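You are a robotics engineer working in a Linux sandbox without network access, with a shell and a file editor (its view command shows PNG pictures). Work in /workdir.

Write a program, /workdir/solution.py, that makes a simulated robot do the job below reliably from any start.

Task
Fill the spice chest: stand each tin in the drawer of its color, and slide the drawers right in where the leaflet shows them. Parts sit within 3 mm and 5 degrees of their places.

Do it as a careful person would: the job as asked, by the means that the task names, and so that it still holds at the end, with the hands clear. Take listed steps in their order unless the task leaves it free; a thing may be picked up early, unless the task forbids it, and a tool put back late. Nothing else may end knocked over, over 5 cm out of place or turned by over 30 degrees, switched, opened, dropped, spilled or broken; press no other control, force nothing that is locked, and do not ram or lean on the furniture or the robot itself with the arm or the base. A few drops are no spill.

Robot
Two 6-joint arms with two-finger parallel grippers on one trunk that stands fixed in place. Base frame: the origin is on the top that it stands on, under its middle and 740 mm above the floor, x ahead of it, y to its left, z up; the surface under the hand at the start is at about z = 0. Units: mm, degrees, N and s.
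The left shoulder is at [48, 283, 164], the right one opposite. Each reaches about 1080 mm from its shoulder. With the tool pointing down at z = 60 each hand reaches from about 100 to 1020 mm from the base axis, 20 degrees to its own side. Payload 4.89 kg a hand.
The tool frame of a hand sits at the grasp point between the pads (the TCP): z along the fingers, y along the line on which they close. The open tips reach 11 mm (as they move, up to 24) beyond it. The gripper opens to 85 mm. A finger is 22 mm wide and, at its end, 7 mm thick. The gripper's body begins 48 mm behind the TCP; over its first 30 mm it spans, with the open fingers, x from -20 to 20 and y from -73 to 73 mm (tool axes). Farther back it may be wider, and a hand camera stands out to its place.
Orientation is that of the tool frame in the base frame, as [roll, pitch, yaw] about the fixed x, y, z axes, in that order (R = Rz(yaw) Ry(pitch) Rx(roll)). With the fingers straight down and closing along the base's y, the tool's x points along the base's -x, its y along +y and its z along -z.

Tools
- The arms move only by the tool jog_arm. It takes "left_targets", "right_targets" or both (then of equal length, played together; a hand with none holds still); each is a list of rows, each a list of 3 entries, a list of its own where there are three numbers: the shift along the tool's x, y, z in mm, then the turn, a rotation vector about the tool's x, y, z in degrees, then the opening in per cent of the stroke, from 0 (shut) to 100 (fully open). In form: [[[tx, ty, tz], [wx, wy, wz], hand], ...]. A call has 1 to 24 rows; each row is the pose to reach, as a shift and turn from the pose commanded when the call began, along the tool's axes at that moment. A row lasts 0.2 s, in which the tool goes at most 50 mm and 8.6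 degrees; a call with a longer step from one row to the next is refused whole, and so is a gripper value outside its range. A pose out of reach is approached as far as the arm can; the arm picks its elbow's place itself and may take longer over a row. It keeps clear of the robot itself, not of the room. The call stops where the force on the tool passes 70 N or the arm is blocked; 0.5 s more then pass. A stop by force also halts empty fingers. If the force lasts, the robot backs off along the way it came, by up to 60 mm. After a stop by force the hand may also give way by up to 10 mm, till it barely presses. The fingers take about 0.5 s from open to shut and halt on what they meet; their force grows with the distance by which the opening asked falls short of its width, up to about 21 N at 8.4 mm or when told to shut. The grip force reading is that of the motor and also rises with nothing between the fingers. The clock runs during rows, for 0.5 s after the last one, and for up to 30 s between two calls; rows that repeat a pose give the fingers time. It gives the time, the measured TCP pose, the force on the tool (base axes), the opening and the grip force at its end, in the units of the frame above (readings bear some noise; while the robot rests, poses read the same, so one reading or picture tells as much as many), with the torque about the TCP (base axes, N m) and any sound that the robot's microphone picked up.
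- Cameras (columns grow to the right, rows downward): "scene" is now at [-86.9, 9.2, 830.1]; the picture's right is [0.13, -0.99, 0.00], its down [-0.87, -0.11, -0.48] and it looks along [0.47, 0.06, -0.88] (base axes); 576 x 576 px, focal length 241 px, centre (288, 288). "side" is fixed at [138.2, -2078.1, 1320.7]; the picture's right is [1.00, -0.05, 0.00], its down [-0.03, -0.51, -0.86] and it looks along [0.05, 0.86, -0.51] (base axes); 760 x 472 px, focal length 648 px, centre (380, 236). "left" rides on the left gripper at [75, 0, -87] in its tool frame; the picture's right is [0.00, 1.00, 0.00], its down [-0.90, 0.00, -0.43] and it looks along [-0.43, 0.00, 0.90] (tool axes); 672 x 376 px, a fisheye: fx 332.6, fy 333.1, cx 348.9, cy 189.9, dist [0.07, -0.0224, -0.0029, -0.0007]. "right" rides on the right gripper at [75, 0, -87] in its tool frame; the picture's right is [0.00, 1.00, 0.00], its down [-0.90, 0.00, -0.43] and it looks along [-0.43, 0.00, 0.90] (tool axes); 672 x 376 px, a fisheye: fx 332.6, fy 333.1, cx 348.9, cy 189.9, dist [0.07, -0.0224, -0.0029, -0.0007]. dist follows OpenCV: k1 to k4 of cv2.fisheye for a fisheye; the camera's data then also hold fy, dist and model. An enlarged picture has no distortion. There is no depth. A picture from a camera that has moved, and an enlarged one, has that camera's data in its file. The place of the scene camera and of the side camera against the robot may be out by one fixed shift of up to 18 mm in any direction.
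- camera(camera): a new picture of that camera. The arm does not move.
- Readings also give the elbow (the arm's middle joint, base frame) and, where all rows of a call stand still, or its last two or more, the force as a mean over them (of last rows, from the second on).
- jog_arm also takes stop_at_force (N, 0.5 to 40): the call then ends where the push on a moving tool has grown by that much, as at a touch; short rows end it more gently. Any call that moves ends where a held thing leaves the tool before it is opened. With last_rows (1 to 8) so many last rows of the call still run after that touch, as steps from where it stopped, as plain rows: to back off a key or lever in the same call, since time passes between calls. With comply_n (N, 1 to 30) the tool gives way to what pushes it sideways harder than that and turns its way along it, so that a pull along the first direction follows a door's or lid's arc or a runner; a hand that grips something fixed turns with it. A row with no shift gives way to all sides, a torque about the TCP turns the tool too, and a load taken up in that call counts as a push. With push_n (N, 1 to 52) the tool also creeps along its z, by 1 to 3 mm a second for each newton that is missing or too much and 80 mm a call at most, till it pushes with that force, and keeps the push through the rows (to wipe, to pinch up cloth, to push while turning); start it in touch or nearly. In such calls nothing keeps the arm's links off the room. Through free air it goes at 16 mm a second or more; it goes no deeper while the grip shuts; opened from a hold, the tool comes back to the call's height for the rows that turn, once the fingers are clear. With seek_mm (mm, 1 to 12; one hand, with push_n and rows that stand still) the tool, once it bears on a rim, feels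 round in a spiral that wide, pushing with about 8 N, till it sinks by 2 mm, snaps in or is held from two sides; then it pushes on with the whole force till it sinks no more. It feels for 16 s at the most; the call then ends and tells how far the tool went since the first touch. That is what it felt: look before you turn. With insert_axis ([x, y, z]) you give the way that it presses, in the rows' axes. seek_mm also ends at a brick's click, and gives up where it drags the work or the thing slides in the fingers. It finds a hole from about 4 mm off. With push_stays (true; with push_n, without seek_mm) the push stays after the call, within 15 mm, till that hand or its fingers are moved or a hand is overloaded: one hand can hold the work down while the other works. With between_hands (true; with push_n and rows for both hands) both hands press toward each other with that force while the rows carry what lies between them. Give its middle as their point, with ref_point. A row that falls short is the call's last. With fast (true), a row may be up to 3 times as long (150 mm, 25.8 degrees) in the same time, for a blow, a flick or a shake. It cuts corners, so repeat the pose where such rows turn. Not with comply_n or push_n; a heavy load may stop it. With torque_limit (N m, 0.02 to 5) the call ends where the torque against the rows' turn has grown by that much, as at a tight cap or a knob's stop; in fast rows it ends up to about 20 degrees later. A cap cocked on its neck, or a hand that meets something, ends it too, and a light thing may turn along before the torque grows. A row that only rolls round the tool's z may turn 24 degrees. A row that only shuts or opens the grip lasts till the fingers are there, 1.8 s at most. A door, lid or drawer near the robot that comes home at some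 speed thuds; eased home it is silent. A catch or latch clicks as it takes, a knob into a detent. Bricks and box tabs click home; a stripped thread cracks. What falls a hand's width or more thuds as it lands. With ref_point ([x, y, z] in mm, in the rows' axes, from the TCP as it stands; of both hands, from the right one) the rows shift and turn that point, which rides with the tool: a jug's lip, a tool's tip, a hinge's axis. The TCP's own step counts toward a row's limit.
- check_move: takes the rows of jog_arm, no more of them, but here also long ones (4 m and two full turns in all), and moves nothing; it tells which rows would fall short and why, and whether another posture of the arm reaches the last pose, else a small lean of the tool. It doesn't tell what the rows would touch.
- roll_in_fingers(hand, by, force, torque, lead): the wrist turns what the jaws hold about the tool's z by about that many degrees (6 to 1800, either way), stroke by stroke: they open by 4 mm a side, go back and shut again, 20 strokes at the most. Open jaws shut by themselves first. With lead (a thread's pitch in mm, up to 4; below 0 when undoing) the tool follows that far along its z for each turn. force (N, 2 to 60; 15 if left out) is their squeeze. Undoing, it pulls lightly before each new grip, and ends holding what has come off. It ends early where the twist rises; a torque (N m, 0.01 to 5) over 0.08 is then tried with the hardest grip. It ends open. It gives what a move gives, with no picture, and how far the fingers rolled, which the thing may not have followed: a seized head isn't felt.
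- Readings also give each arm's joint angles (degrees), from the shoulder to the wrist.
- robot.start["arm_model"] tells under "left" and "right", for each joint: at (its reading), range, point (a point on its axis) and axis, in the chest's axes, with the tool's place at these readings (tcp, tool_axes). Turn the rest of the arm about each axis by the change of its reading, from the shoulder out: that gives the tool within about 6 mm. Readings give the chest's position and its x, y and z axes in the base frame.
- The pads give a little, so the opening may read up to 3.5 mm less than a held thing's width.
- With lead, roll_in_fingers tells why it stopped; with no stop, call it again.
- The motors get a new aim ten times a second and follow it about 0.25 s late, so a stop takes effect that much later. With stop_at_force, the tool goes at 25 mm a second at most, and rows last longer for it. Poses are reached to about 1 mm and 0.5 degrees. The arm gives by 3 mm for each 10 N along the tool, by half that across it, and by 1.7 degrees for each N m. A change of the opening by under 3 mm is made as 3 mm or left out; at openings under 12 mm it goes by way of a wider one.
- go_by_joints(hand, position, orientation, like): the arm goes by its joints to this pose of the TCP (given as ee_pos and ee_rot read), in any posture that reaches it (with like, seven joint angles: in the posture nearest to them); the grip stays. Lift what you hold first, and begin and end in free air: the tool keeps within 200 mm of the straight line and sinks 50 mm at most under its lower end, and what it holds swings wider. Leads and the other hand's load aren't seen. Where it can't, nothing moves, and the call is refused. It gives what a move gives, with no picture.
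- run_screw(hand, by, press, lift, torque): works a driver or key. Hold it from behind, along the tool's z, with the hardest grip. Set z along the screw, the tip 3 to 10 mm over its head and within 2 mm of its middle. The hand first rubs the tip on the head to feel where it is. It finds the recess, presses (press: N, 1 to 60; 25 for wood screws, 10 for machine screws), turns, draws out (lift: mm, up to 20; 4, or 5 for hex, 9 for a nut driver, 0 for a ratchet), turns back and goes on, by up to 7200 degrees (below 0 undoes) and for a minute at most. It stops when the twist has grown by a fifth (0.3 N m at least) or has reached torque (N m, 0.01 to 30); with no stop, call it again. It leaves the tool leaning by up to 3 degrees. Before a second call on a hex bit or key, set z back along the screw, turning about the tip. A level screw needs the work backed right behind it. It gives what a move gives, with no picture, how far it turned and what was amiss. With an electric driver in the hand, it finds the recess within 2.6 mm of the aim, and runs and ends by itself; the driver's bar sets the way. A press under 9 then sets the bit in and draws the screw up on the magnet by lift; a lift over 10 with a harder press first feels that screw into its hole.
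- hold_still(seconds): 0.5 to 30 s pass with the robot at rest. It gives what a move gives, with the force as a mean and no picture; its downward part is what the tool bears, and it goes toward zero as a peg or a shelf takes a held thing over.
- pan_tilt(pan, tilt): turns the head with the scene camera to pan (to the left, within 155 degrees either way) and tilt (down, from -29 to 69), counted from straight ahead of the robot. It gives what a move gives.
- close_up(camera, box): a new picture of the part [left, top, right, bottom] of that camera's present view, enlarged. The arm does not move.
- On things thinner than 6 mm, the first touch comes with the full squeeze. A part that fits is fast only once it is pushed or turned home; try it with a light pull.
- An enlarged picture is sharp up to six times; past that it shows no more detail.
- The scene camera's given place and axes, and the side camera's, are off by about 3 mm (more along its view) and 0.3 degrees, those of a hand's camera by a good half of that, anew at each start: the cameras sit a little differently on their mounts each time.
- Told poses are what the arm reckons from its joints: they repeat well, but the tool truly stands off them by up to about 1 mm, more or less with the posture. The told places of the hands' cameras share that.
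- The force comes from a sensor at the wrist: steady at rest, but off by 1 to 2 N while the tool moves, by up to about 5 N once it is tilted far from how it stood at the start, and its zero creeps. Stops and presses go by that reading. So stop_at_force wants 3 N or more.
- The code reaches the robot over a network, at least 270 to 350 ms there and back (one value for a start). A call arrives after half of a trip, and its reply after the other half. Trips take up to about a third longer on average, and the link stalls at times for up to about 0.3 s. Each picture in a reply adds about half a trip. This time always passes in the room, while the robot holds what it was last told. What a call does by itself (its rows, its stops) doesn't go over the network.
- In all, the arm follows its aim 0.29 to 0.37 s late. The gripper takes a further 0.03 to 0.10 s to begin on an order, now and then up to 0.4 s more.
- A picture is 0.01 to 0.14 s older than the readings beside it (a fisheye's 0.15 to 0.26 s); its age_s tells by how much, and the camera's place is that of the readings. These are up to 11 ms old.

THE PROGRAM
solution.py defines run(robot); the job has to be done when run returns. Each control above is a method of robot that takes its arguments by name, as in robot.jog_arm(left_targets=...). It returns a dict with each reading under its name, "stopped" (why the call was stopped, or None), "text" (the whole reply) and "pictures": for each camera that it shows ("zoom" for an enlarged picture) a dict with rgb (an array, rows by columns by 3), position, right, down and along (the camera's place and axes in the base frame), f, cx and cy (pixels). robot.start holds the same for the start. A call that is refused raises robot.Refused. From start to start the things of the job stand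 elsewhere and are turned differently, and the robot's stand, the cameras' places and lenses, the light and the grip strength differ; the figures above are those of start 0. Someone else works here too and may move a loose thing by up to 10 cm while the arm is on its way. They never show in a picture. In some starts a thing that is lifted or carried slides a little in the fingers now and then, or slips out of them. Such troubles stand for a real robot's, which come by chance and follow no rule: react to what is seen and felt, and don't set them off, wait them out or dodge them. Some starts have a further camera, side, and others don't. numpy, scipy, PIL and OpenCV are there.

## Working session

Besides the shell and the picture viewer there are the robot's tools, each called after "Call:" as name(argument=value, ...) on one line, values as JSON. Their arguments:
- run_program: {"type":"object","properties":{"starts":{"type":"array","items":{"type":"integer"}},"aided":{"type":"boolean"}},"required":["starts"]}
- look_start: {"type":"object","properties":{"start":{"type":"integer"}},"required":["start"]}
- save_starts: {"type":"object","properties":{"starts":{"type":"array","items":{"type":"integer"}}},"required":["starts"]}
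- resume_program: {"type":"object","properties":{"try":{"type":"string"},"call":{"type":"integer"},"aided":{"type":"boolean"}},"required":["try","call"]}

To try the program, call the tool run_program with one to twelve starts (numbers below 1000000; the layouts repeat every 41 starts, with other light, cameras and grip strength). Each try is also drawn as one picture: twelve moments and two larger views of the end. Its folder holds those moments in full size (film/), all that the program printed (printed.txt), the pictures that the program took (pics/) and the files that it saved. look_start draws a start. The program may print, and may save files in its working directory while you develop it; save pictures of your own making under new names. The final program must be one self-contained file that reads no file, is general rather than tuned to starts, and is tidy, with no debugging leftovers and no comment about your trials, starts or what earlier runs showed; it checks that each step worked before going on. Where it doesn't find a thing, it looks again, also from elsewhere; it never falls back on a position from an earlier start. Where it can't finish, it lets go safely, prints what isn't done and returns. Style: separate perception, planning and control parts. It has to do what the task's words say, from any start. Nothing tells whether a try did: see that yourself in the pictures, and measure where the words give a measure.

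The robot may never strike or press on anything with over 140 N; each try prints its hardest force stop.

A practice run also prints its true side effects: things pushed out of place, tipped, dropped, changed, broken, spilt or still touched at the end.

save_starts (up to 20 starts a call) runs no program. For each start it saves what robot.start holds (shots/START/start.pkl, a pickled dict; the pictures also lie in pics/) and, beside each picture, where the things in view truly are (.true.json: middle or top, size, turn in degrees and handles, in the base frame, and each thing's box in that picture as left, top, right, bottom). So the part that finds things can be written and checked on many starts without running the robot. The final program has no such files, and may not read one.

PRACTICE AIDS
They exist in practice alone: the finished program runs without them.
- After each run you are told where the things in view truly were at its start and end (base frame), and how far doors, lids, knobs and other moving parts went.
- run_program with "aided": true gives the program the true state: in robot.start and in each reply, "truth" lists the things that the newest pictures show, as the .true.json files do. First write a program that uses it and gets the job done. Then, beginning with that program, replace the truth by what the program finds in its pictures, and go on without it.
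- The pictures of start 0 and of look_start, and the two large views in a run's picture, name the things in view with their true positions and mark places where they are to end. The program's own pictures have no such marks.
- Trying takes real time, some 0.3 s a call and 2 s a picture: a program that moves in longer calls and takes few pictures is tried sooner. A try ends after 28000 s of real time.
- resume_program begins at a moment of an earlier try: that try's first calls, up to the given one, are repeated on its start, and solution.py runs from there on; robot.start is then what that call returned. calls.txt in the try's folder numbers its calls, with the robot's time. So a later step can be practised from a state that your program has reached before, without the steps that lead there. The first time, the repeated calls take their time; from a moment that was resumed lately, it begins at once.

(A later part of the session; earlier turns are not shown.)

```bash
cd /workdir; wc -l src/*.py dev/*.py; cat src/00_head.py src/10_geometry.py src/20_models.py
```

```text
    16 src/00_head.py
   139 src/10_geometry.py
   221 src/20_models.py
   328 src/30_views.py
   382 src/35_finding.py
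   151 src/40_routes.py
   375 src/50_moves.py
    78 src/60_control.py
   289 src/70_job.py
    25 dev/collect.py
    42 dev/dims.py
    30 dev/dims2.py
    64 dev/dims_edges.py
    20 dev/ex1.py
    19 dev/ex2.py
    67 dev/explore_base.py
    23 dev/fake.py
    39 dev/kin.py
    29 dev/kin0.py
    43 dev/lib.py
    10 dev/pads.py
    60 dev/sim.py
    14 dev/tsurvey.py
    20 dev/util.py
     9 dev/why.py
  2493 total
"""Fill the spice chest: each tin into the drawer of its colour, each drawer into its bay.

The file has five parts: geometry, models, perception, planning and control; the job
itself is put together from them at the end. Units are mm, degrees and N. A pose is a
4 x 4 matrix in the robot's base frame.
"""
import copy
import functools
import itertools
from dataclasses import dataclass, field

import cv2
import numpy as np
from numpy.lib.stride_tricks import sliding_window_view
from scipy.spatial.transform import Rotation


# ======================================================================================
# Geometry
# ======================================================================================

X, Y, Z = np.eye(3)


def unit(v):
    return v / (np.sqrt(dot(v, v))[..., None] + 1e-12)


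def dot(a, b):
    return np.einsum("...i,...i->...", a, b)


def turn(vector):
    """Rotation matrix of a rotation vector in degrees."""
    return Rotation.from_rotvec(np.asarray(vector, float), degrees=True).as_matrix()


def turn_vector(rot):
    return Rotation.from_matrix(rot).as_rotvec(degrees=True)


def frame(rot=None, pos=(0, 0, 0)):
    pose = np.eye(4)
    pose[:3, 3] = pos
    if rot is not None:
        pose[:3, :3] = rot
    return pose


def inverse(pose):
    return frame(pose[:3, :3].T, -pose[:3, :3].T @ pose[:3, 3])


def apply(pose, points):
    return np.asarray(points, float) @ pose[:3, :3].T + pose[:3, 3]


def shifted(pose, offset):
    """The pose moved along the base axes."""
    return frame(pose[:3, :3], pose[:3, 3] + offset)


def slid(pose, offset):
    """The pose moved along its own axes."""
    return pose @ frame(pos=offset)


def heading(pose):
    return np.degrees(np.arctan2(pose[1, 0], pose[0, 0]))


def tilt(pose):
    return np.degrees(np.arccos(np.clip(pose[2, 2], -1, 1)))


def apart(a, b):
    """Distance and angle between two poses."""
    cosine = (np.trace(a[:3, :3].T @ b[:3, :3]) - 1) / 2
    return np.linalg.norm(a[:3, 3] - b[:3, 3]), np.degrees(np.arccos(np.clip(cosine, -1, 1)))


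def close(a, b, distance, angle):
    return bool(np.all(np.less(apart(a, b), (distance, angle))))


def least_turn(a, b):
    """The smallest rotation that takes direction a to direction b."""
    axis = np.cross(a, b)
    return turn(unit(axis) * np.degrees(np.arctan2(np.linalg.norm(axis), a @ b)))


def lattice(*axes):
    return np.stack(np.meshgrid(*axes, indexing="ij"), -1).reshape(-1, len(axes)).astype(float)


class Boxes:
    """A set of oriented boxes."""

    def __init__(self, centre, axes, half):
        self.centre, self.axes, self.half = centre, axes, half

    @classmethod
    def spanning(cls, spans):
        """From rows that begin (x0, x1, y0, y1, z0, z1)."""
        ends = np.array([s[:6] for s in spans], float).reshape(-1, 3, 2)
        axes = np.tile(np.eye(3), (len(ends), 1, 1))
        return cls(ends.mean(2), axes, np.abs(ends[..., 1] - ends[..., 0]) / 2)

    @classmethod
    def joined(cls, sets):
        sets = [cls.spanning([])] + list(sets)
        return cls(*(np.concatenate([getattr(s, name) for s in sets])
                     for name in ("centre", "axes", "half")))

    def at(self, pose):
        return Boxes(apply(pose, self.centre), pose[:3, :3] @ self.axes, self.half)

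    def grown(self, margin):
        return Boxes(self.centre, self.axes, self.half + margin)

    def where(self, keep):
        return Boxes(self.centre[keep], self.axes[keep], self.half[keep])

    def _local(self, points):
        """Points in the frame of each box: (points, boxes, 3)."""
        flat = points @ self.axes.transpose(1, 0, 2).reshape(3, -1)
        return flat.reshape(len(points), -1, 3) - np.einsum("bi,bij->bj", self.centre, self.axes)

    def distances(self, points):
        """Signed distance from each point to each box."""
        out = np.abs(self._local(points)) - self.half
        deepest = np.maximum(np.maximum(out[..., 0], out[..., 1]), out[..., 2])
        out = np.maximum(out, 0)
        return np.sqrt(dot(out, out)) + np.minimum(deepest, 0)

    def distance(self, points):
        if not len(self.centre) or not len(points):
            return np.full(len(points), np.inf)
        return self.distances(points).min(1)

    def sight(self, eye, points):
        """For the rays from the eye through the points: is a box met before the point, or at all?"""
        if not len(self.centre) or not len(points):
            return np.zeros((2, len(points)), bool)
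        start = self._local(eye[None])
        way = self._local(points) - start + 1e-9
        a, b = (-self.half - start) / way, (self.half - start) / way
        low, high = np.minimum(a, b), np.maximum(a, b)
        enter = np.maximum(np.maximum(low[..., 0], low[..., 1]), low[..., 2])
        leave = np.minimum(np.minimum(high[..., 0], high[..., 1]), high[..., 2])
        met = (enter < leave) & (leave > 0)
        return (met & (enter < 1)).any(1), met.any(1)


NOTHING = Boxes.spanning([])

# ======================================================================================
# Models: the parts, the leaflet's plan and the robot
# ======================================================================================

class Shape:
    """A rigid thing made of boxes, each given as (x0, x1, y0, y1, z0, z1, edge radius).

    `faces` are flat-sided and give the edges that pictures are matched against; `trim` only
    hides things and takes up room. `hull` is the coarse form that has to be kept clear.
    """

    def __init__(self, faces, trim=(), hull=None, spacing=3.0):
        self.faces = Boxes.spanning(faces)
        self.trim = Boxes.spanning(trim)
        self.boxes = Boxes.joined([self.faces, self.trim])
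        self.hull = Boxes.joined([Boxes.spanning(hull or faces), self.trim])
        self.corners = np.concatenate([c + h * lattice(*[(-1, 1)] * 3)
                                       for c, h in zip(self.hull.centre, self.hull.half)])
        self.low, self.high = self.corners.min(0), self.corners.max(0)
        self.middle = (self.low + self.high) / 2
        self.size = np.linalg.norm(self.high - self.low) / 2
        self.spacing, self.girth = spacing, 1.45 * (self.high - self.low).sum()
        self.skin = np.concatenate([self.corners, self._box_edges(self.hull, 10.0)[0]])
        self._find_edges(np.array([f[6] for f in faces], float), spacing)

    @staticmethod
    def _box_edges(boxes, spacing):
        """Points along all box edges, the two face normals there, and their boxes' numbers."""
        rows = []
        for index, (centre, half) in enumerate(zip(boxes.centre, boxes.half)):
            for axis, sign_a, sign_b in itertools.product(range(3), (-1, 1), (-1, 1)):
                along, a, b = np.roll(np.eye(3), -axis, 0) * [[1], [sign_a], [sign_b]]
                count = max(1, round(2 * half[axis] / spacing))
                for share in (np.arange(count) + 0.5) / count * 2 - 1:
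                    rows.append([*(centre + (a + b + share * along) * half), *a, *b, index])
        rows = np.array(rows)
        return rows[:, :3], rows[:, 3:6], rows[:, 6:9], rows[:, 9].astype(int)

    def _find_edges(self, radii, spacing):
        """Keeps the box edges that are edges of the whole thing, outer or inner."""
        points, a, b, index = self._box_edges(self.faces, spacing)

        def filled(direction):
            return self.boxes.distance(points + 0.2 * direction) < 0

        past_a, past_b, past_both = filled(a - b), filled(b - a), filled(a + b)
        outer = ~(past_a | past_b | past_both)
        inner = past_both & (past_a ^ past_b)
        a = np.where((inner & past_a)[:, None], -a, a)
        b = np.where((inner & past_b)[:, None], -b, b)
        keep = outer | inner
        self.radius = (radii[index] * outer)[keep]
        self.normal_a, self.normal_b, self.outer = a[keep], b[keep], outer[keep]
        self.spine = points[keep] - self.radius[:, None] * (self.normal_a + self.normal_b)
        self.tangent = np.cross(self.normal_a, self.normal_b)


# All parts have z up and x along the way that the drawers slide in. A tin's origin is the
# middle of its foot, a drawer's the middle of the lower back edge of its front plate, and the
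# chest's lies under the middle of the front of its plinth.
TIN_LENGTH, TIN_WIDTH, TIN_HEIGHT = 54.0, 38.0, 44.0
TIN = Shape([(-26.7, 26.7, -18.7, 18.7, 0, 38.4, 2.0), (-27, 27, -19, 19, 38.4, 44, 1.5)],
            hull=[(-27, 27, -19, 19, 0, 44)])

TRAY_LENGTH, TRAY_WIDTH, TRAY_HEIGHT = 65.8, 49.8, 21.8
PLATE_THICKNESS, PLATE_SIZE = 6.8, 57.0
KNOB_REACH, KNOB_HEIGHT = 23.0, 22.0
TIN_SEAT = frame(pos=(31, 0, 4))
_PLATE = (-6.8, 0, -28.5, 28.5, 0, 57, 1.0)
_TRAY = [(0, 61.8, 20.9, 24.9, 0, 21.8, 0.4), (0, 61.8, -24.9, -20.9, 0, 21.8, 0.4),
         (61.8, 65.8, -22.2, 22.2, 0, 21.8, 0.4), (0, 61.8, -20.9, 20.9, 0, 4, 0)]
_KNOB = [(-23, -15, -7, 7, 15, 29), (-15, -6.8, -4, 4, 18, 26)]
_TRAY_CORNERS = [(61.8, 63.8, -24.3, 24.3, 0, 21.8)]
DRAWER = Shape([_PLATE] + _TRAY, _KNOB + _TRAY_CORNERS,
               hull=[_PLATE, (0, 65.8, -24.9, 24.9, 0, 21.8)])
FULL_DRAWER = Shape([_PLATE, *_TRAY, (4, 58, -19, 19, 4, 48, 1.5)], _KNOB + _TRAY_CORNERS,
                    hull=[_PLATE, (0, 65.8, -24.9, 24.9, 0, 21.8), (2, 60, -20, 20, 4, 48)])

BAY_PITCH, POST_WIDTH, BAY_HEIGHT = 63.7, 11.6, 53.8


def _tier(front, floor, bays):
    """The posts and the back wall of one row of bays."""
    middles, half, top = (np.arange(bays + 1) - bays / 2) * BAY_PITCH, POST_WIDTH / 2, floor + BAY_HEIGHT
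    return ([(front, 156, y - half, y + half, floor, top, 1.0) for y in middles]
            + [(front + 72, 156, middles[0] + half, middles[-1] - half, floor, top, 0)])


CHEST = Shape([(0, 156, -112, 112, 0, 24, 1.0), (37.6, 156, -104, 104, 77.8, 87.8, 1.0),
               (78, 156, -72, 72, 141.6, 151.3, 1.0)] + _tier(40, 24, 3) + _tier(80, 87.8, 2),
              trim=[(146, 156, -70, 70, 151.3, 166), (146, 156, -40, 40, 166, 186)], spacing=4.0)
BAYS = {"lower left": (40, BAY_PITCH, 24), "lower middle": (40, 0, 24),
        "lower right": (40, -BAY_PITCH, 24),
        "upper left": (80, BAY_PITCH / 2, 87.8), "upper right": (80, -BAY_PITCH / 2, 87.8)}

# The leaflet's steps in their order.
LEAFLET = {"red": "lower left", "yellow": "lower middle", "blue": "lower right",
           "green": "upper left", "cream": "upper right"}

BOARD_THICKNESS = 14.0
BOARD = Shape([(-160, 160, -380, 380, 0, BOARD_THICKNESS, 0.5)], spacing=12.0)

FULL_OPENING, FINGER_WIDTH = 85.0, 22.0


# The two finger pads of a fully open hand, in the tool frame.
PADS = Shape([(-x, x, side * y0, side * y1, z0, z1, 0.1) for side in (-1, 1)
              for x, y0, y1, z0, z1 in ((11, 42.4, 44, -26.3, 7.5), (11.3, 44, 49, -26.3, 7.1),
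                                        (6, 42.4, 49, 7.5, 11))], spacing=1.5)


def tip_reach(opening):
    """How far the fingertips reach beyond the tool point; they swing forward as they close."""
    return np.sqrt(57.15 ** 2 - (opening / 2 - 5) ** 2) - 32.3


def string_of_balls(a, b, radius, count):
    """Balls (x, y, z, radius) in a row from a to b; a and b may be arrays of points."""
    centres = np.moveaxis(np.linspace(a, b, count), 0, -2)
    return np.concatenate([centres, np.full(centres.shape[:-1] + (1,), radius)], -1)


@functools.cache
def hand_balls(opening):
    """The gripper with its camera as balls in the tool frame."""
    y, tip = opening / 2, tip_reach(opening)
    crank = (49 + 0.12 * opening, -63 - 0.28 * opening)
    finger = [string_of_balls((x, y + 3.3, tip - 3), (x, y + 3.3, tip - 35), 3.4, 7)
              for x in (-8, 0, 8)]
    for side in (-1, 1):
        finger += [string_of_balls((5 * side, y + 9.5, tip - 10), (5 * side, y + 9.5, tip - 40), 3.6, 5),
                   string_of_balls((6 * side, y + 10, tip - 47), (6 * side, y + 24, tip - 51), 8.5, 2),
                   string_of_balls((6 * side, y + 25, tip - 60), (6 * side, crank[0] + 4, crank[1]), 8.5, 3),
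                   string_of_balls((13 * side, y + 7.5, tip - 44.5), (13 * side, 13, -77), 6.7, 7)]
    finger = np.concatenate(finger)
    rim = [(26 * np.cos(a), 26 * np.sin(a), -114, 13) for a in np.arange(8) * np.pi / 4]
    return np.concatenate([
        finger, finger * (1, -1, 1, 1), rim,
        string_of_balls((0, -14, -68), (0, 14, -68), 20, 2),
        string_of_balls((0, -24, -88), (0, 24, -88), 20, 3),
        string_of_balls((0, 0, -138), (0, 0, -213), 41, 4),
        string_of_balls((-43, -9, -94), (-43, 9, -94), 14, 2),
        string_of_balls((-43, -9, -112), (-43, 9, -112), 14, 2),
        [(52, 0, -117, 11), (81, 0, -100, 21)]])


class Arm:
    """Kinematics and bulk of one arm; `side` is 1 for the left one and -1 for the right one."""

    UPPER, FORE, SHOULDER_OFFSET, WRIST_OFFSET, WRIST, TOOL = 425., 392., 138., 134., 100., 242.
    LOW = np.array([-165, -90, 14, -60, 25, -170])
    HIGH = np.array([165, 105, 159, 265, 155, 170])

    def __init__(self, name, side):
        self.name, self.side = name, side
        self.base = np.array([60, 420 * side, 164.0])
        self.column = np.concatenate([
            string_of_balls(self.base - 120 * Z, self.base + 10 * Z, 63, 5),
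            [(*self.base[:2], 0, 79)]])

    def _solve(self, poses):
        s, tool_x, tool_z = self.side, poses[:, :3, 0], poses[:, :3, 2]
        centre = poses[:, :3, 3] - self.TOOL * tool_z - self.base
        with np.errstate(invalid="ignore"):
            swing = (np.arctan2(centre[:, 1], centre[:, 0])
                     + s * np.arcsin(self.WRIST_OFFSET / np.hypot(centre[:, 0], centre[:, 1])))
            out = np.stack([np.cos(swing), np.sin(swing), 0 * swing], -1)
            left = np.cross(Z, out)
            link = unit(np.cross(tool_z, left))
            wrist = centre - self.WRIST * link
            u, v = dot(wrist, out), wrist[:, 2]
            elbow = np.arccos((u * u + v * v - self.UPPER ** 2 - self.FORE ** 2)
                              / (2 * self.UPPER * self.FORE))
        lift = np.arctan2(u, v) - np.arctan2(self.FORE * np.sin(elbow),
                                             self.UPPER + self.FORE * np.cos(elbow))
        joints = np.degrees([-s * swing, lift, elbow,
                             lift + elbow + np.arctan2(link[:, 2], dot(link, out)),
                             np.arccos(np.clip(-s * dot(tool_z, left), -1, 1)),
                             s * np.arctan2(dot(tool_x, np.cross(tool_z, link)), -dot(tool_x, link))])
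        knee = self.UPPER * (np.sin(lift)[:, None] * out + np.cos(lift)[:, None] * Z)
        return joints.T, -s * left, self.base + knee, self.base + wrist, self.base + centre

    def joints(self, poses):
        return self._solve(np.reshape(poses, (-1, 4, 4)))[0]

    def reaches(self, poses):
        joints = self.joints(poses)
        return ((joints > self.LOW) & (joints < self.HIGH)).all(1)

    def links(self, poses):
        """Balls for the shoulder with the upper arm, for the forearm and for the wrist."""
        _, inward, knee, wrist, centre = self._solve(np.reshape(poses, (-1, 4, 4)))
        offset = self.SHOULDER_OFFSET * inward
        upper = [string_of_balls(self.base + 0.4 * offset, self.base + 1.05 * offset, 64, 3),
                 string_of_balls(self.base + offset, knee + offset, 53, 10)]
        fore = [string_of_balls(knee + offset, knee, 62, 3),
                string_of_balls(knee, wrist - 0.92 * offset, 46, 9)]
        hand = [string_of_balls(wrist - offset, wrist + 0.1 * offset, 45, 4),
                string_of_balls(wrist, centre, 45, 3)]
        return [np.concatenate(part, 1) for part in (upper, fore, hand)]

    def balls(self, pose, opening):
        """The whole arm in one posture."""
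        hand = hand_balls(round(opening)).copy()
        hand[:, :3] = apply(pose, hand[:, :3])
        return np.concatenate([self.column, hand] + [part[0] for part in self.links(pose)])


ARMS = {"left": Arm("left", 1), "right": Arm("right", -1)}

# The mast between the arms, with the head camera on top, and its foot.
MAST = np.concatenate([string_of_balls((0, 0, 100), (-170, 0, 780), 24, 22),
                       [(-110, 0, 850, 80), (0, 0, 15, 50), (45, 0, 90, 30)]])
MAST_FOOT = Boxes.spanning([(-50, 50, -50, 50, 0, 85), (-120, 76, -29, 29, 80, 104)])


def pointing_down(x, y, z, yaw=0.0):
    """Tool pose with the fingers straight down; at yaw 0 the camera is on the robot's side."""
    return frame(turn(yaw * Z) @ np.diag([-1.0, 1, -1]), (x, y, z))
```

```bash
cd /workdir; cat src/30_views.py
```

```text
# ======================================================================================
# Perception: pictures, and fitting a shape to them
# ======================================================================================

def ramp(values, none, full):
    return np.clip((values - none) / (full - none), 0, 1)


@dataclass
class Camera:
    """A hand's camera: its told place on the tool, how far it truly sits from that place (in
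    its own axes), and the board's colour as it sees it."""

    mount: np.ndarray
    offset: np.ndarray = field(default_factory=lambda: np.zeros(3))
    board_tone: np.ndarray = None


def told_pose(picture):
    return frame(np.array([picture["right"], picture["down"], picture["along"]], float).T,
                 picture["position"])


class View:
    """An enlarged picture with the place that it was taken from."""

    def __init__(self, picture, camera, robot_balls):
        self.camera, self.told = camera, told_pose(picture)
        self.rot, self.tool = self.told[:3, :3], self.told @ inverse(camera.mount)
        self.focal = float(picture["f"])
        self.centre = np.array([picture["cx"], picture["cy"]], float) - 0.5
        self.light = cv2.GaussianBlur(picture["rgb"].astype(np.float32), (0, 0), 0.9) + 10
        self.tone = np.log(self.light)
        self.open = self._open_pixels(robot_balls)
        self._likeness = {}

    @property
    def eye(self):
        return self.told[:3, 3] + self.rot @ self.camera.offset

    def likeness(self, colour):
        """How much each pixel has this colour, from 0 to 1.

        Colours are judged against the board's, which takes out the light and the camera's cast.
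        """
        if not self._likeness:
            tone = cv2.GaussianBlur(self.tone, (0, 0), 0.8) - self.camera.board_tone
            red, green, blue = tone.transpose(2, 0, 1)
            warm = 0.62 * (red - green) - 0.78 * (blue - green)
            pink = 0.78 * (red - green) + 0.62 * (blue - green)
            pale = ramp(np.abs(pink), 0.08, 0.04) * ramp(green, -1.3, -0.9)
            self._likeness = {
                "red": ramp(pink, 0.18, 0.34),
                "yellow": ramp(warm, 0.1, 0.4) * ramp(pink, -0.02, -0.12),
                "blue": ramp(warm, -0.4, -0.58),
                "green": ramp(green - red, 0.1, 0.3) * ramp(pink, -0.08, -0.2) * ramp(warm, -0.55, -0.45),
                "cream": ramp(warm, -0.03, -0.13) * ramp(warm, -0.38, -0.3) * pale,
                "wood": ramp(warm, 0.08, 0.22) * ramp(pink, 0, 0.04) * ramp(pink, 0.26, 0.18),
                "board": ramp(np.abs(warm), 0.16, 0.1) * pale}
        return self._likeness[colour]

    def _open_pixels(self, balls):
        """1 where the robot itself is not in the picture."""
        mask = np.ones(self.tone.shape[:2], np.uint8)
        way = balls[:, :3] - self.eye
        distance = np.linalg.norm(way, axis=1)
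        seen = (way @ self.rot[:, 2] > 0.3 * distance) & (distance > 1.5 * balls[:, 3])
        a = unit(np.cross(way[seen], self.rot[:, 1]))
        b = unit(np.cross(way[seen], a))
        angles = np.arange(12)[:, None, None] * np.pi / 6
        rims = balls[seen, :3] + 1.15 * balls[seen, 3:] * (np.cos(angles) * a + np.sin(angles) * b)
        for rim in self.project(rims).transpose(1, 0, 2):
            cv2.fillConvexPoly(mask, np.clip(rim, -5000, 5000).astype(np.int32), 0)
        mask[:3], mask[-3:], mask[:, :3], mask[:, -3:] = 0, 0, 0, 0
        return mask.astype(np.float32)

    def unmasked(self):
        """The same view, taking the robot as part of the picture."""
        view = copy.copy(self)
        view.open = np.pad(np.ones(np.subtract(self.open.shape, 6), np.float32), 3)
        return view

    def project(self, points):
        local = (points - self.eye) @ self.rot
        return local[..., :2] * (self.focal / np.maximum(local[..., 2:], 1.0)) + self.centre

    def rays(self, pixels):
        flat = (np.asarray(pixels, float) - self.centre) / self.focal
        return np.concatenate([flat, np.ones(flat.shape[:-1] + (1,))], -1) @ self.rot.T

    def pixel_size(self, point):
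        return max((point - self.eye) @ self.rot[:, 2], 1.0) / self.focal

    def may_show(self, centre, size):
        half = np.array(self.open.shape[::-1]) / 2
        return np.all(np.abs(self.project(centre) - half) < half + 0.8 * size / self.pixel_size(centre))

    @staticmethod
    def read(image, pixels):
        """Image values at any array of pixel places; 0 outside."""
        count = pixels.size // 2
        places = np.zeros((count // 1024 + 1, 1024, 2), np.float32)
        places.reshape(-1, 2)[:count] = pixels.reshape(-1, 2)
        values = cv2.remap(image, places, None, cv2.INTER_LINEAR)
        return values.reshape(-1, *image.shape[2:])[:count].reshape(pixels.shape[:-1] + image.shape[2:])

    def at(self, image, points):
        return self.read(image, self.project(points))


def edges_facing(shape, eye):
    """The edge points that the shape turns to an eye, all in the shape's own frame.

    Gives their places, the directions across and along each edge as seen from the eye, and
    which of them lie on the outline.
    """
    sight = unit(eye - shape.spine)
    faces_a, faces_b = dot(shape.normal_a, sight) > 0, dot(shape.normal_b, sight) > 0
    across = np.cross(shape.tangent, sight)
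    index = np.flatnonzero(np.where(shape.outer, faces_a | faces_b, faces_a & faces_b)
                           & (dot(across, across) > 0.07))
    corner = shape.normal_a + shape.normal_b
    clear = shape.spine + (shape.radius[:, None] + 0.15) * corner
    index = index[~shape.boxes.sight(eye, clear[index])[0]]
    corner, clear, across = corner[index], clear[index], unit(across[index])
    across *= np.where(dot(across, corner) < 0, -1, 1)[:, None]
    outline = (faces_a ^ faces_b)[index]
    points = shape.spine[index] + shape.radius[index, None] * np.where(outline[:, None], across, unit(corner))
    outline[outline] = ~shape.boxes.sight(eye, (clear + across)[outline])[1]
    return points, across, shape.tangent[index], outline


def visible_edges(shape, pose, view, screens):
    """Those edge points that the view shows past the robot and the `screens`, in the base frame."""
    points, across, along, outline = edges_facing(shape, apply(inverse(pose), view.eye))
    points, rot = apply(pose, points), pose[:3, :3].T
    keep = view.at(view.open, points) > 0.99
    keep[keep] = ~screens.sight(view.eye, points[keep] + 4 * unit(view.eye - points[keep]))[0]
    return points[keep], across[keep] @ rot, along[keep] @ rot, outline[keep]


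def edge_offsets(view, points, across, along, reach, likeness=None):
    """Looks across each edge point, within `reach`, for where the picture has that edge.

    Gives the offsets and how clear the edges are, from 0 to 1. With `likeness`, only edges
    count at which the thing's colour ends.
    """
    pixel = view.pixel_size(points.mean(0))
    reach = max(reach, 2.5 * pixel)
    step = max(0.6 * pixel, reach / 12)
    count, side = int(np.ceil(reach / step)), max(2, round(2.0 / step))
    offsets = np.arange(-count - side, count + side + 1) * step
    middle = view.project(points)
    pixels = (middle[:, None, None]
              + offsets[:, None, None] * (view.project(points + across) - middle)[:, None, None]
              + np.array([-1.0, 0, 1])[:, None] * (view.project(points + along) - middle)[:, None, None])
    light = view.read(view.light, pixels).mean(2)
    light /= light.mean(1, keepdims=True) + 1
    inner = slice(side, -side)
    change = np.linalg.norm(np.roll(light, -1, 1) - np.roll(light, 1, 1), axis=2)[:, inner]
    free = view.read(view.open, pixels[:, :, 1]) > 0.99
    change *= (np.roll(free, 2, 1) & np.roll(free, -2, 1))[:, inner]
    response = np.sqrt(change)
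    if likeness is not None:
        total = np.cumsum(view.read(likeness, pixels).mean(2), 1)
        drop = (2 * total[:, inner] - total[:, :-2 * side] - total[:, 2 * side:]) / side
        response *= np.clip(drop, 0, 1)
    response *= np.exp(-0.5 * (offsets[inner] / reach) ** 2)
    rows = np.arange(len(points))
    best = response.argmax(1)
    inside = (best > 0) & (best < 2 * count)
    best = np.clip(best, 1, 2 * count - 1)
    before, peak, after = (change[rows, best + k] for k in (-1, 0, 1))
    fine = np.clip(0.5 * (before - after) / np.minimum(before - 2 * peak + after, -1e-6), -1, 1)
    return (best - count + fine) * step, inside * np.clip(response[rows, best] / 0.4, 0, 1) ** 2


@dataclass
class Company:
    """What else is about: boxes that may hide a thing, and those of them that share its colour."""

    screens: Boxes = NOTHING
    kin: Boxes = NOTHING

    def before(self, centre, size, view):
        """The screens that may come between the camera and a ball round the thing."""
        line = np.linspace(centre, view.eye, 14)
        return self.screens.where(self.screens.distances(line).min(0) < size + 20)

    def other_colour(self, view, points, across):
        """Which outline points have another colour beyond them."""
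        return ~self.kin.sight(view.eye, points + 3 * across)[1]


FREE = (60, 60, 60, 40, 40, 40)
NO_TURN = (60, 60, 60, 0.002, 0.002, 0.002)
ON_ITS_BASE = (60, 60, 0.002, 0.002, 0.002, 40)


def fit(shape, pose, views, company, colour=None, rough=(6, 6, 4, 3), fine=(1.8, 1.8, 1.2, 1.0),
        freedom=FREE):
    """Moves the shape until its edges lie on those in the views.

    The `rough` rounds use the outline of the colour alone, the `fine` ones all edges; each
    number is a round's reach. `freedom` tells how far the pose may be off: along the base's
    axes in mm, then about them in degrees.
    """
    centre = apply(pose, shape.middle)
    views = [view for view in views if view.may_show(centre, shape.size)]
    screens = [company.before(centre, shape.size, view) for view in views]
    stiffness = np.diag(1 / (np.array(freedom) * (1, 1, 1, *[np.pi / 180] * 3)) ** 2)
    moved = np.zeros(6)
    for reach, by_colour in [(r, True) for r in rough] + [(r, False) for r in fine]:
        centre, rows = apply(pose, shape.middle), []
        for view, screen in zip(views, screens):
            points, across, along, outline = visible_edges(shape, pose, view, screen)
            if by_colour:
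                outline &= company.other_colour(view, points, across)
                points, across, along = points[outline], across[outline], along[outline]
            if len(points) < 8:
                continue
            offsets, clear = edge_offsets(view, points, across, along, reach,
                                          view.likeness(colour) if by_colour else None)
            doubt = 0.3 + 0.003 * np.linalg.norm(centre - view.eye) + 0.3 * view.pixel_size(centre)
            rows.append(np.column_stack([across, np.cross(points - centre, across), offsets,
                                         clear / doubt ** 2]))
        if not rows:
            continue
        rows = np.concatenate(rows)
        slope, offsets, step = rows[:, :6], rows[:, 6], np.zeros(6)
        for softness in (1.0, 0.5, 0.3, 0.3):
            weight = rows[:, 7] / (1 + ((offsets - slope @ step) / (softness * reach)) ** 2)
            normal = (slope.T * weight) @ slope
            damping = 1e-3 * np.diag(np.diag(normal))
            step = np.linalg.solve(normal + stiffness + damping,
                                   slope.T @ (weight * offsets) - stiffness @ moved)
        moved += step
        rot = turn(np.degrees(step[3:]))
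        pose = frame(rot, centre + step[:3] - rot @ centre) @ pose
    return pose



def agreement(shape, pose, views, company, colour):
    """How well the views bear out the pose, from 0 to 1, and how much of the thing they show.

    The second figure is about 1 where the best view shows the whole outline.
    """
    centre, total, weights = apply(pose, shape.middle), 0.0, []
    for view in [view for view in views if view.may_show(centre, shape.size)]:
        screens = company.before(centre, shape.size, view)
        points, across, along, outline = visible_edges(shape, pose, view, screens)
        if outline.sum() < 8:
            continue
        pixel = view.pixel_size(centre)
        offsets, clear = edge_offsets(view, points, across, along, 1.5)
        on_edge = np.mean(np.sqrt(clear) * np.exp(-0.5 * (offsets / (0.5 + 0.5 * pixel)) ** 2))
        points, across, likeness = points[outline], across[outline], view.likeness(colour)
        inside, outside = (view.at(likeness, points + s * (1.2 + 1.5 * pixel) * across) for s in (-1, 1))
        stands_out = np.mean(inside - 0.7 * outside * company.other_colour(view, points, across))
        weights.append(outline.sum() * shape.spacing / shape.girth)
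        total += weights[-1] * (0.6 * on_edge + 0.4 * stands_out)
    return (total / sum(weights), max(weights)) if weights else (0.0, 0.0)


def lid_vote(pose, views, company):
    """Above 0 if a tin's lettering, on its lid and high on its ends, is where the pose has it."""
    lid = lattice(np.arange(-18, 19), np.arange(-11, 12), [TIN_HEIGHT])
    band = lattice([TIN_LENGTH / 2], np.arange(-13, 14), np.arange(24, 33))
    faces = [(Z, lid, None), (-Z, None, lid * (1, 1, 0))]
    faces += [(s * X, band * (s, 1, 1), band * (s, 1, -1) + TIN_HEIGHT * Z) for s in (-1, 1)]

    def ink(view, points):
        if points is None:
            return 0.08
        points = apply(pose, points)
        points = points[(view.at(view.open, points) > 0.99) & ~company.screens.sight(view.eye, points)[0]]
        tones = view.at(view.tone, points).mean(1)
        return np.percentile(np.abs(tones - np.median(tones)), 92) if len(points) > 150 else np.nan

    vote = 0.0
    for view, (normal, lettered, blank) in itertools.product(views, faces):
        facing = unit(apply(inverse(pose), view.eye) - TIN.middle) @ normal
        if facing > 0.3:
            vote += facing * np.nan_to_num(np.clip((ink(view, lettered) - ink(view, blank)) / 0.06, -1, 1))
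    return vote


def find_eye_offset(views):
    """Where the camera truly sits, in its own axes, from how it sees the open fingers."""
    shifts = lattice(*[np.arange(-5.6, 5.7, 0.7)] * 2, np.arange(-9, 9.1, 1.5))
    views, votes = [view.unmasked() for view in views], 0
    for view in views:
        points, across, *_ = visible_edges(PADS, view.tool, view, NOTHING)
        points, across = points[::2] - (shifts @ view.rot.T)[:, None], across[::2]
        change = view.at(view.tone, points + 0.5 * across) - view.at(view.tone, points - 0.5 * across)
        votes = votes + np.minimum(np.linalg.norm(change, axis=2), 0.6).mean(1)
    offsets = []
    for view in views:
        pads = fit(PADS, shifted(view.tool, -view.rot @ shifts[votes.argmax()]), [view], Company(),
                   rough=(), fine=(1, 0.7, 0.7), freedom=NO_TURN)
        offsets.append((view.tool - pads)[:3, 3] @ view.rot)
    return views[0].camera.offset + np.median(offsets, 0)


def find_board_tone(views):
    """The board's colour: that of the brighter half of the top in front of the robot."""
    points = lattice(np.arange(180, 460, 8), np.arange(-400, 500, 8), [BOARD_THICKNESS])
    tones = np.concatenate([view.at(view.tone, points)[view.at(view.open, points) > 0.99] for view in views])
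    return np.median(tones[tones[:, 1] > np.percentile(tones[:, 1], 55)], 0)


def find_board(views):
    """The board's pose: the rectangle of its size that holds the most of its colour."""
    cell, best = 5.0, (-np.inf, None)
    grid = lattice(np.arange(0, 750, cell), np.arange(-700, 800, cell), [BOARD_THICKNESS])
    for yaw in range(-12, 13, 3):
        points = grid @ turn(yaw * Z).T
        seen = np.array([view.at(view.open, points) for view in views])
        votes = np.array([2 * view.at(view.likeness("board"), points) - 1 for view in views])
        votes = ((votes * seen).sum(0) / np.maximum(seen.sum(0), 1)).reshape(150, -1)
        size = tuple(int(side / cell) + 1 for side in (BOARD.high - BOARD.low)[1::-1])
        sums = cv2.boxFilter(votes + 0.3, -1, size, borderType=cv2.BORDER_CONSTANT).ravel()
        if sums.max() > best[0]:
            best = (sums.max(), frame(turn(yaw * Z), points[sums.argmax()] * (1, 1, 0)))
    return fit(BOARD, best[1], views, Company(), "board", rough=(20, 20, 10, 5, 3), fine=(),
               freedom=ON_ITS_BASE)
```

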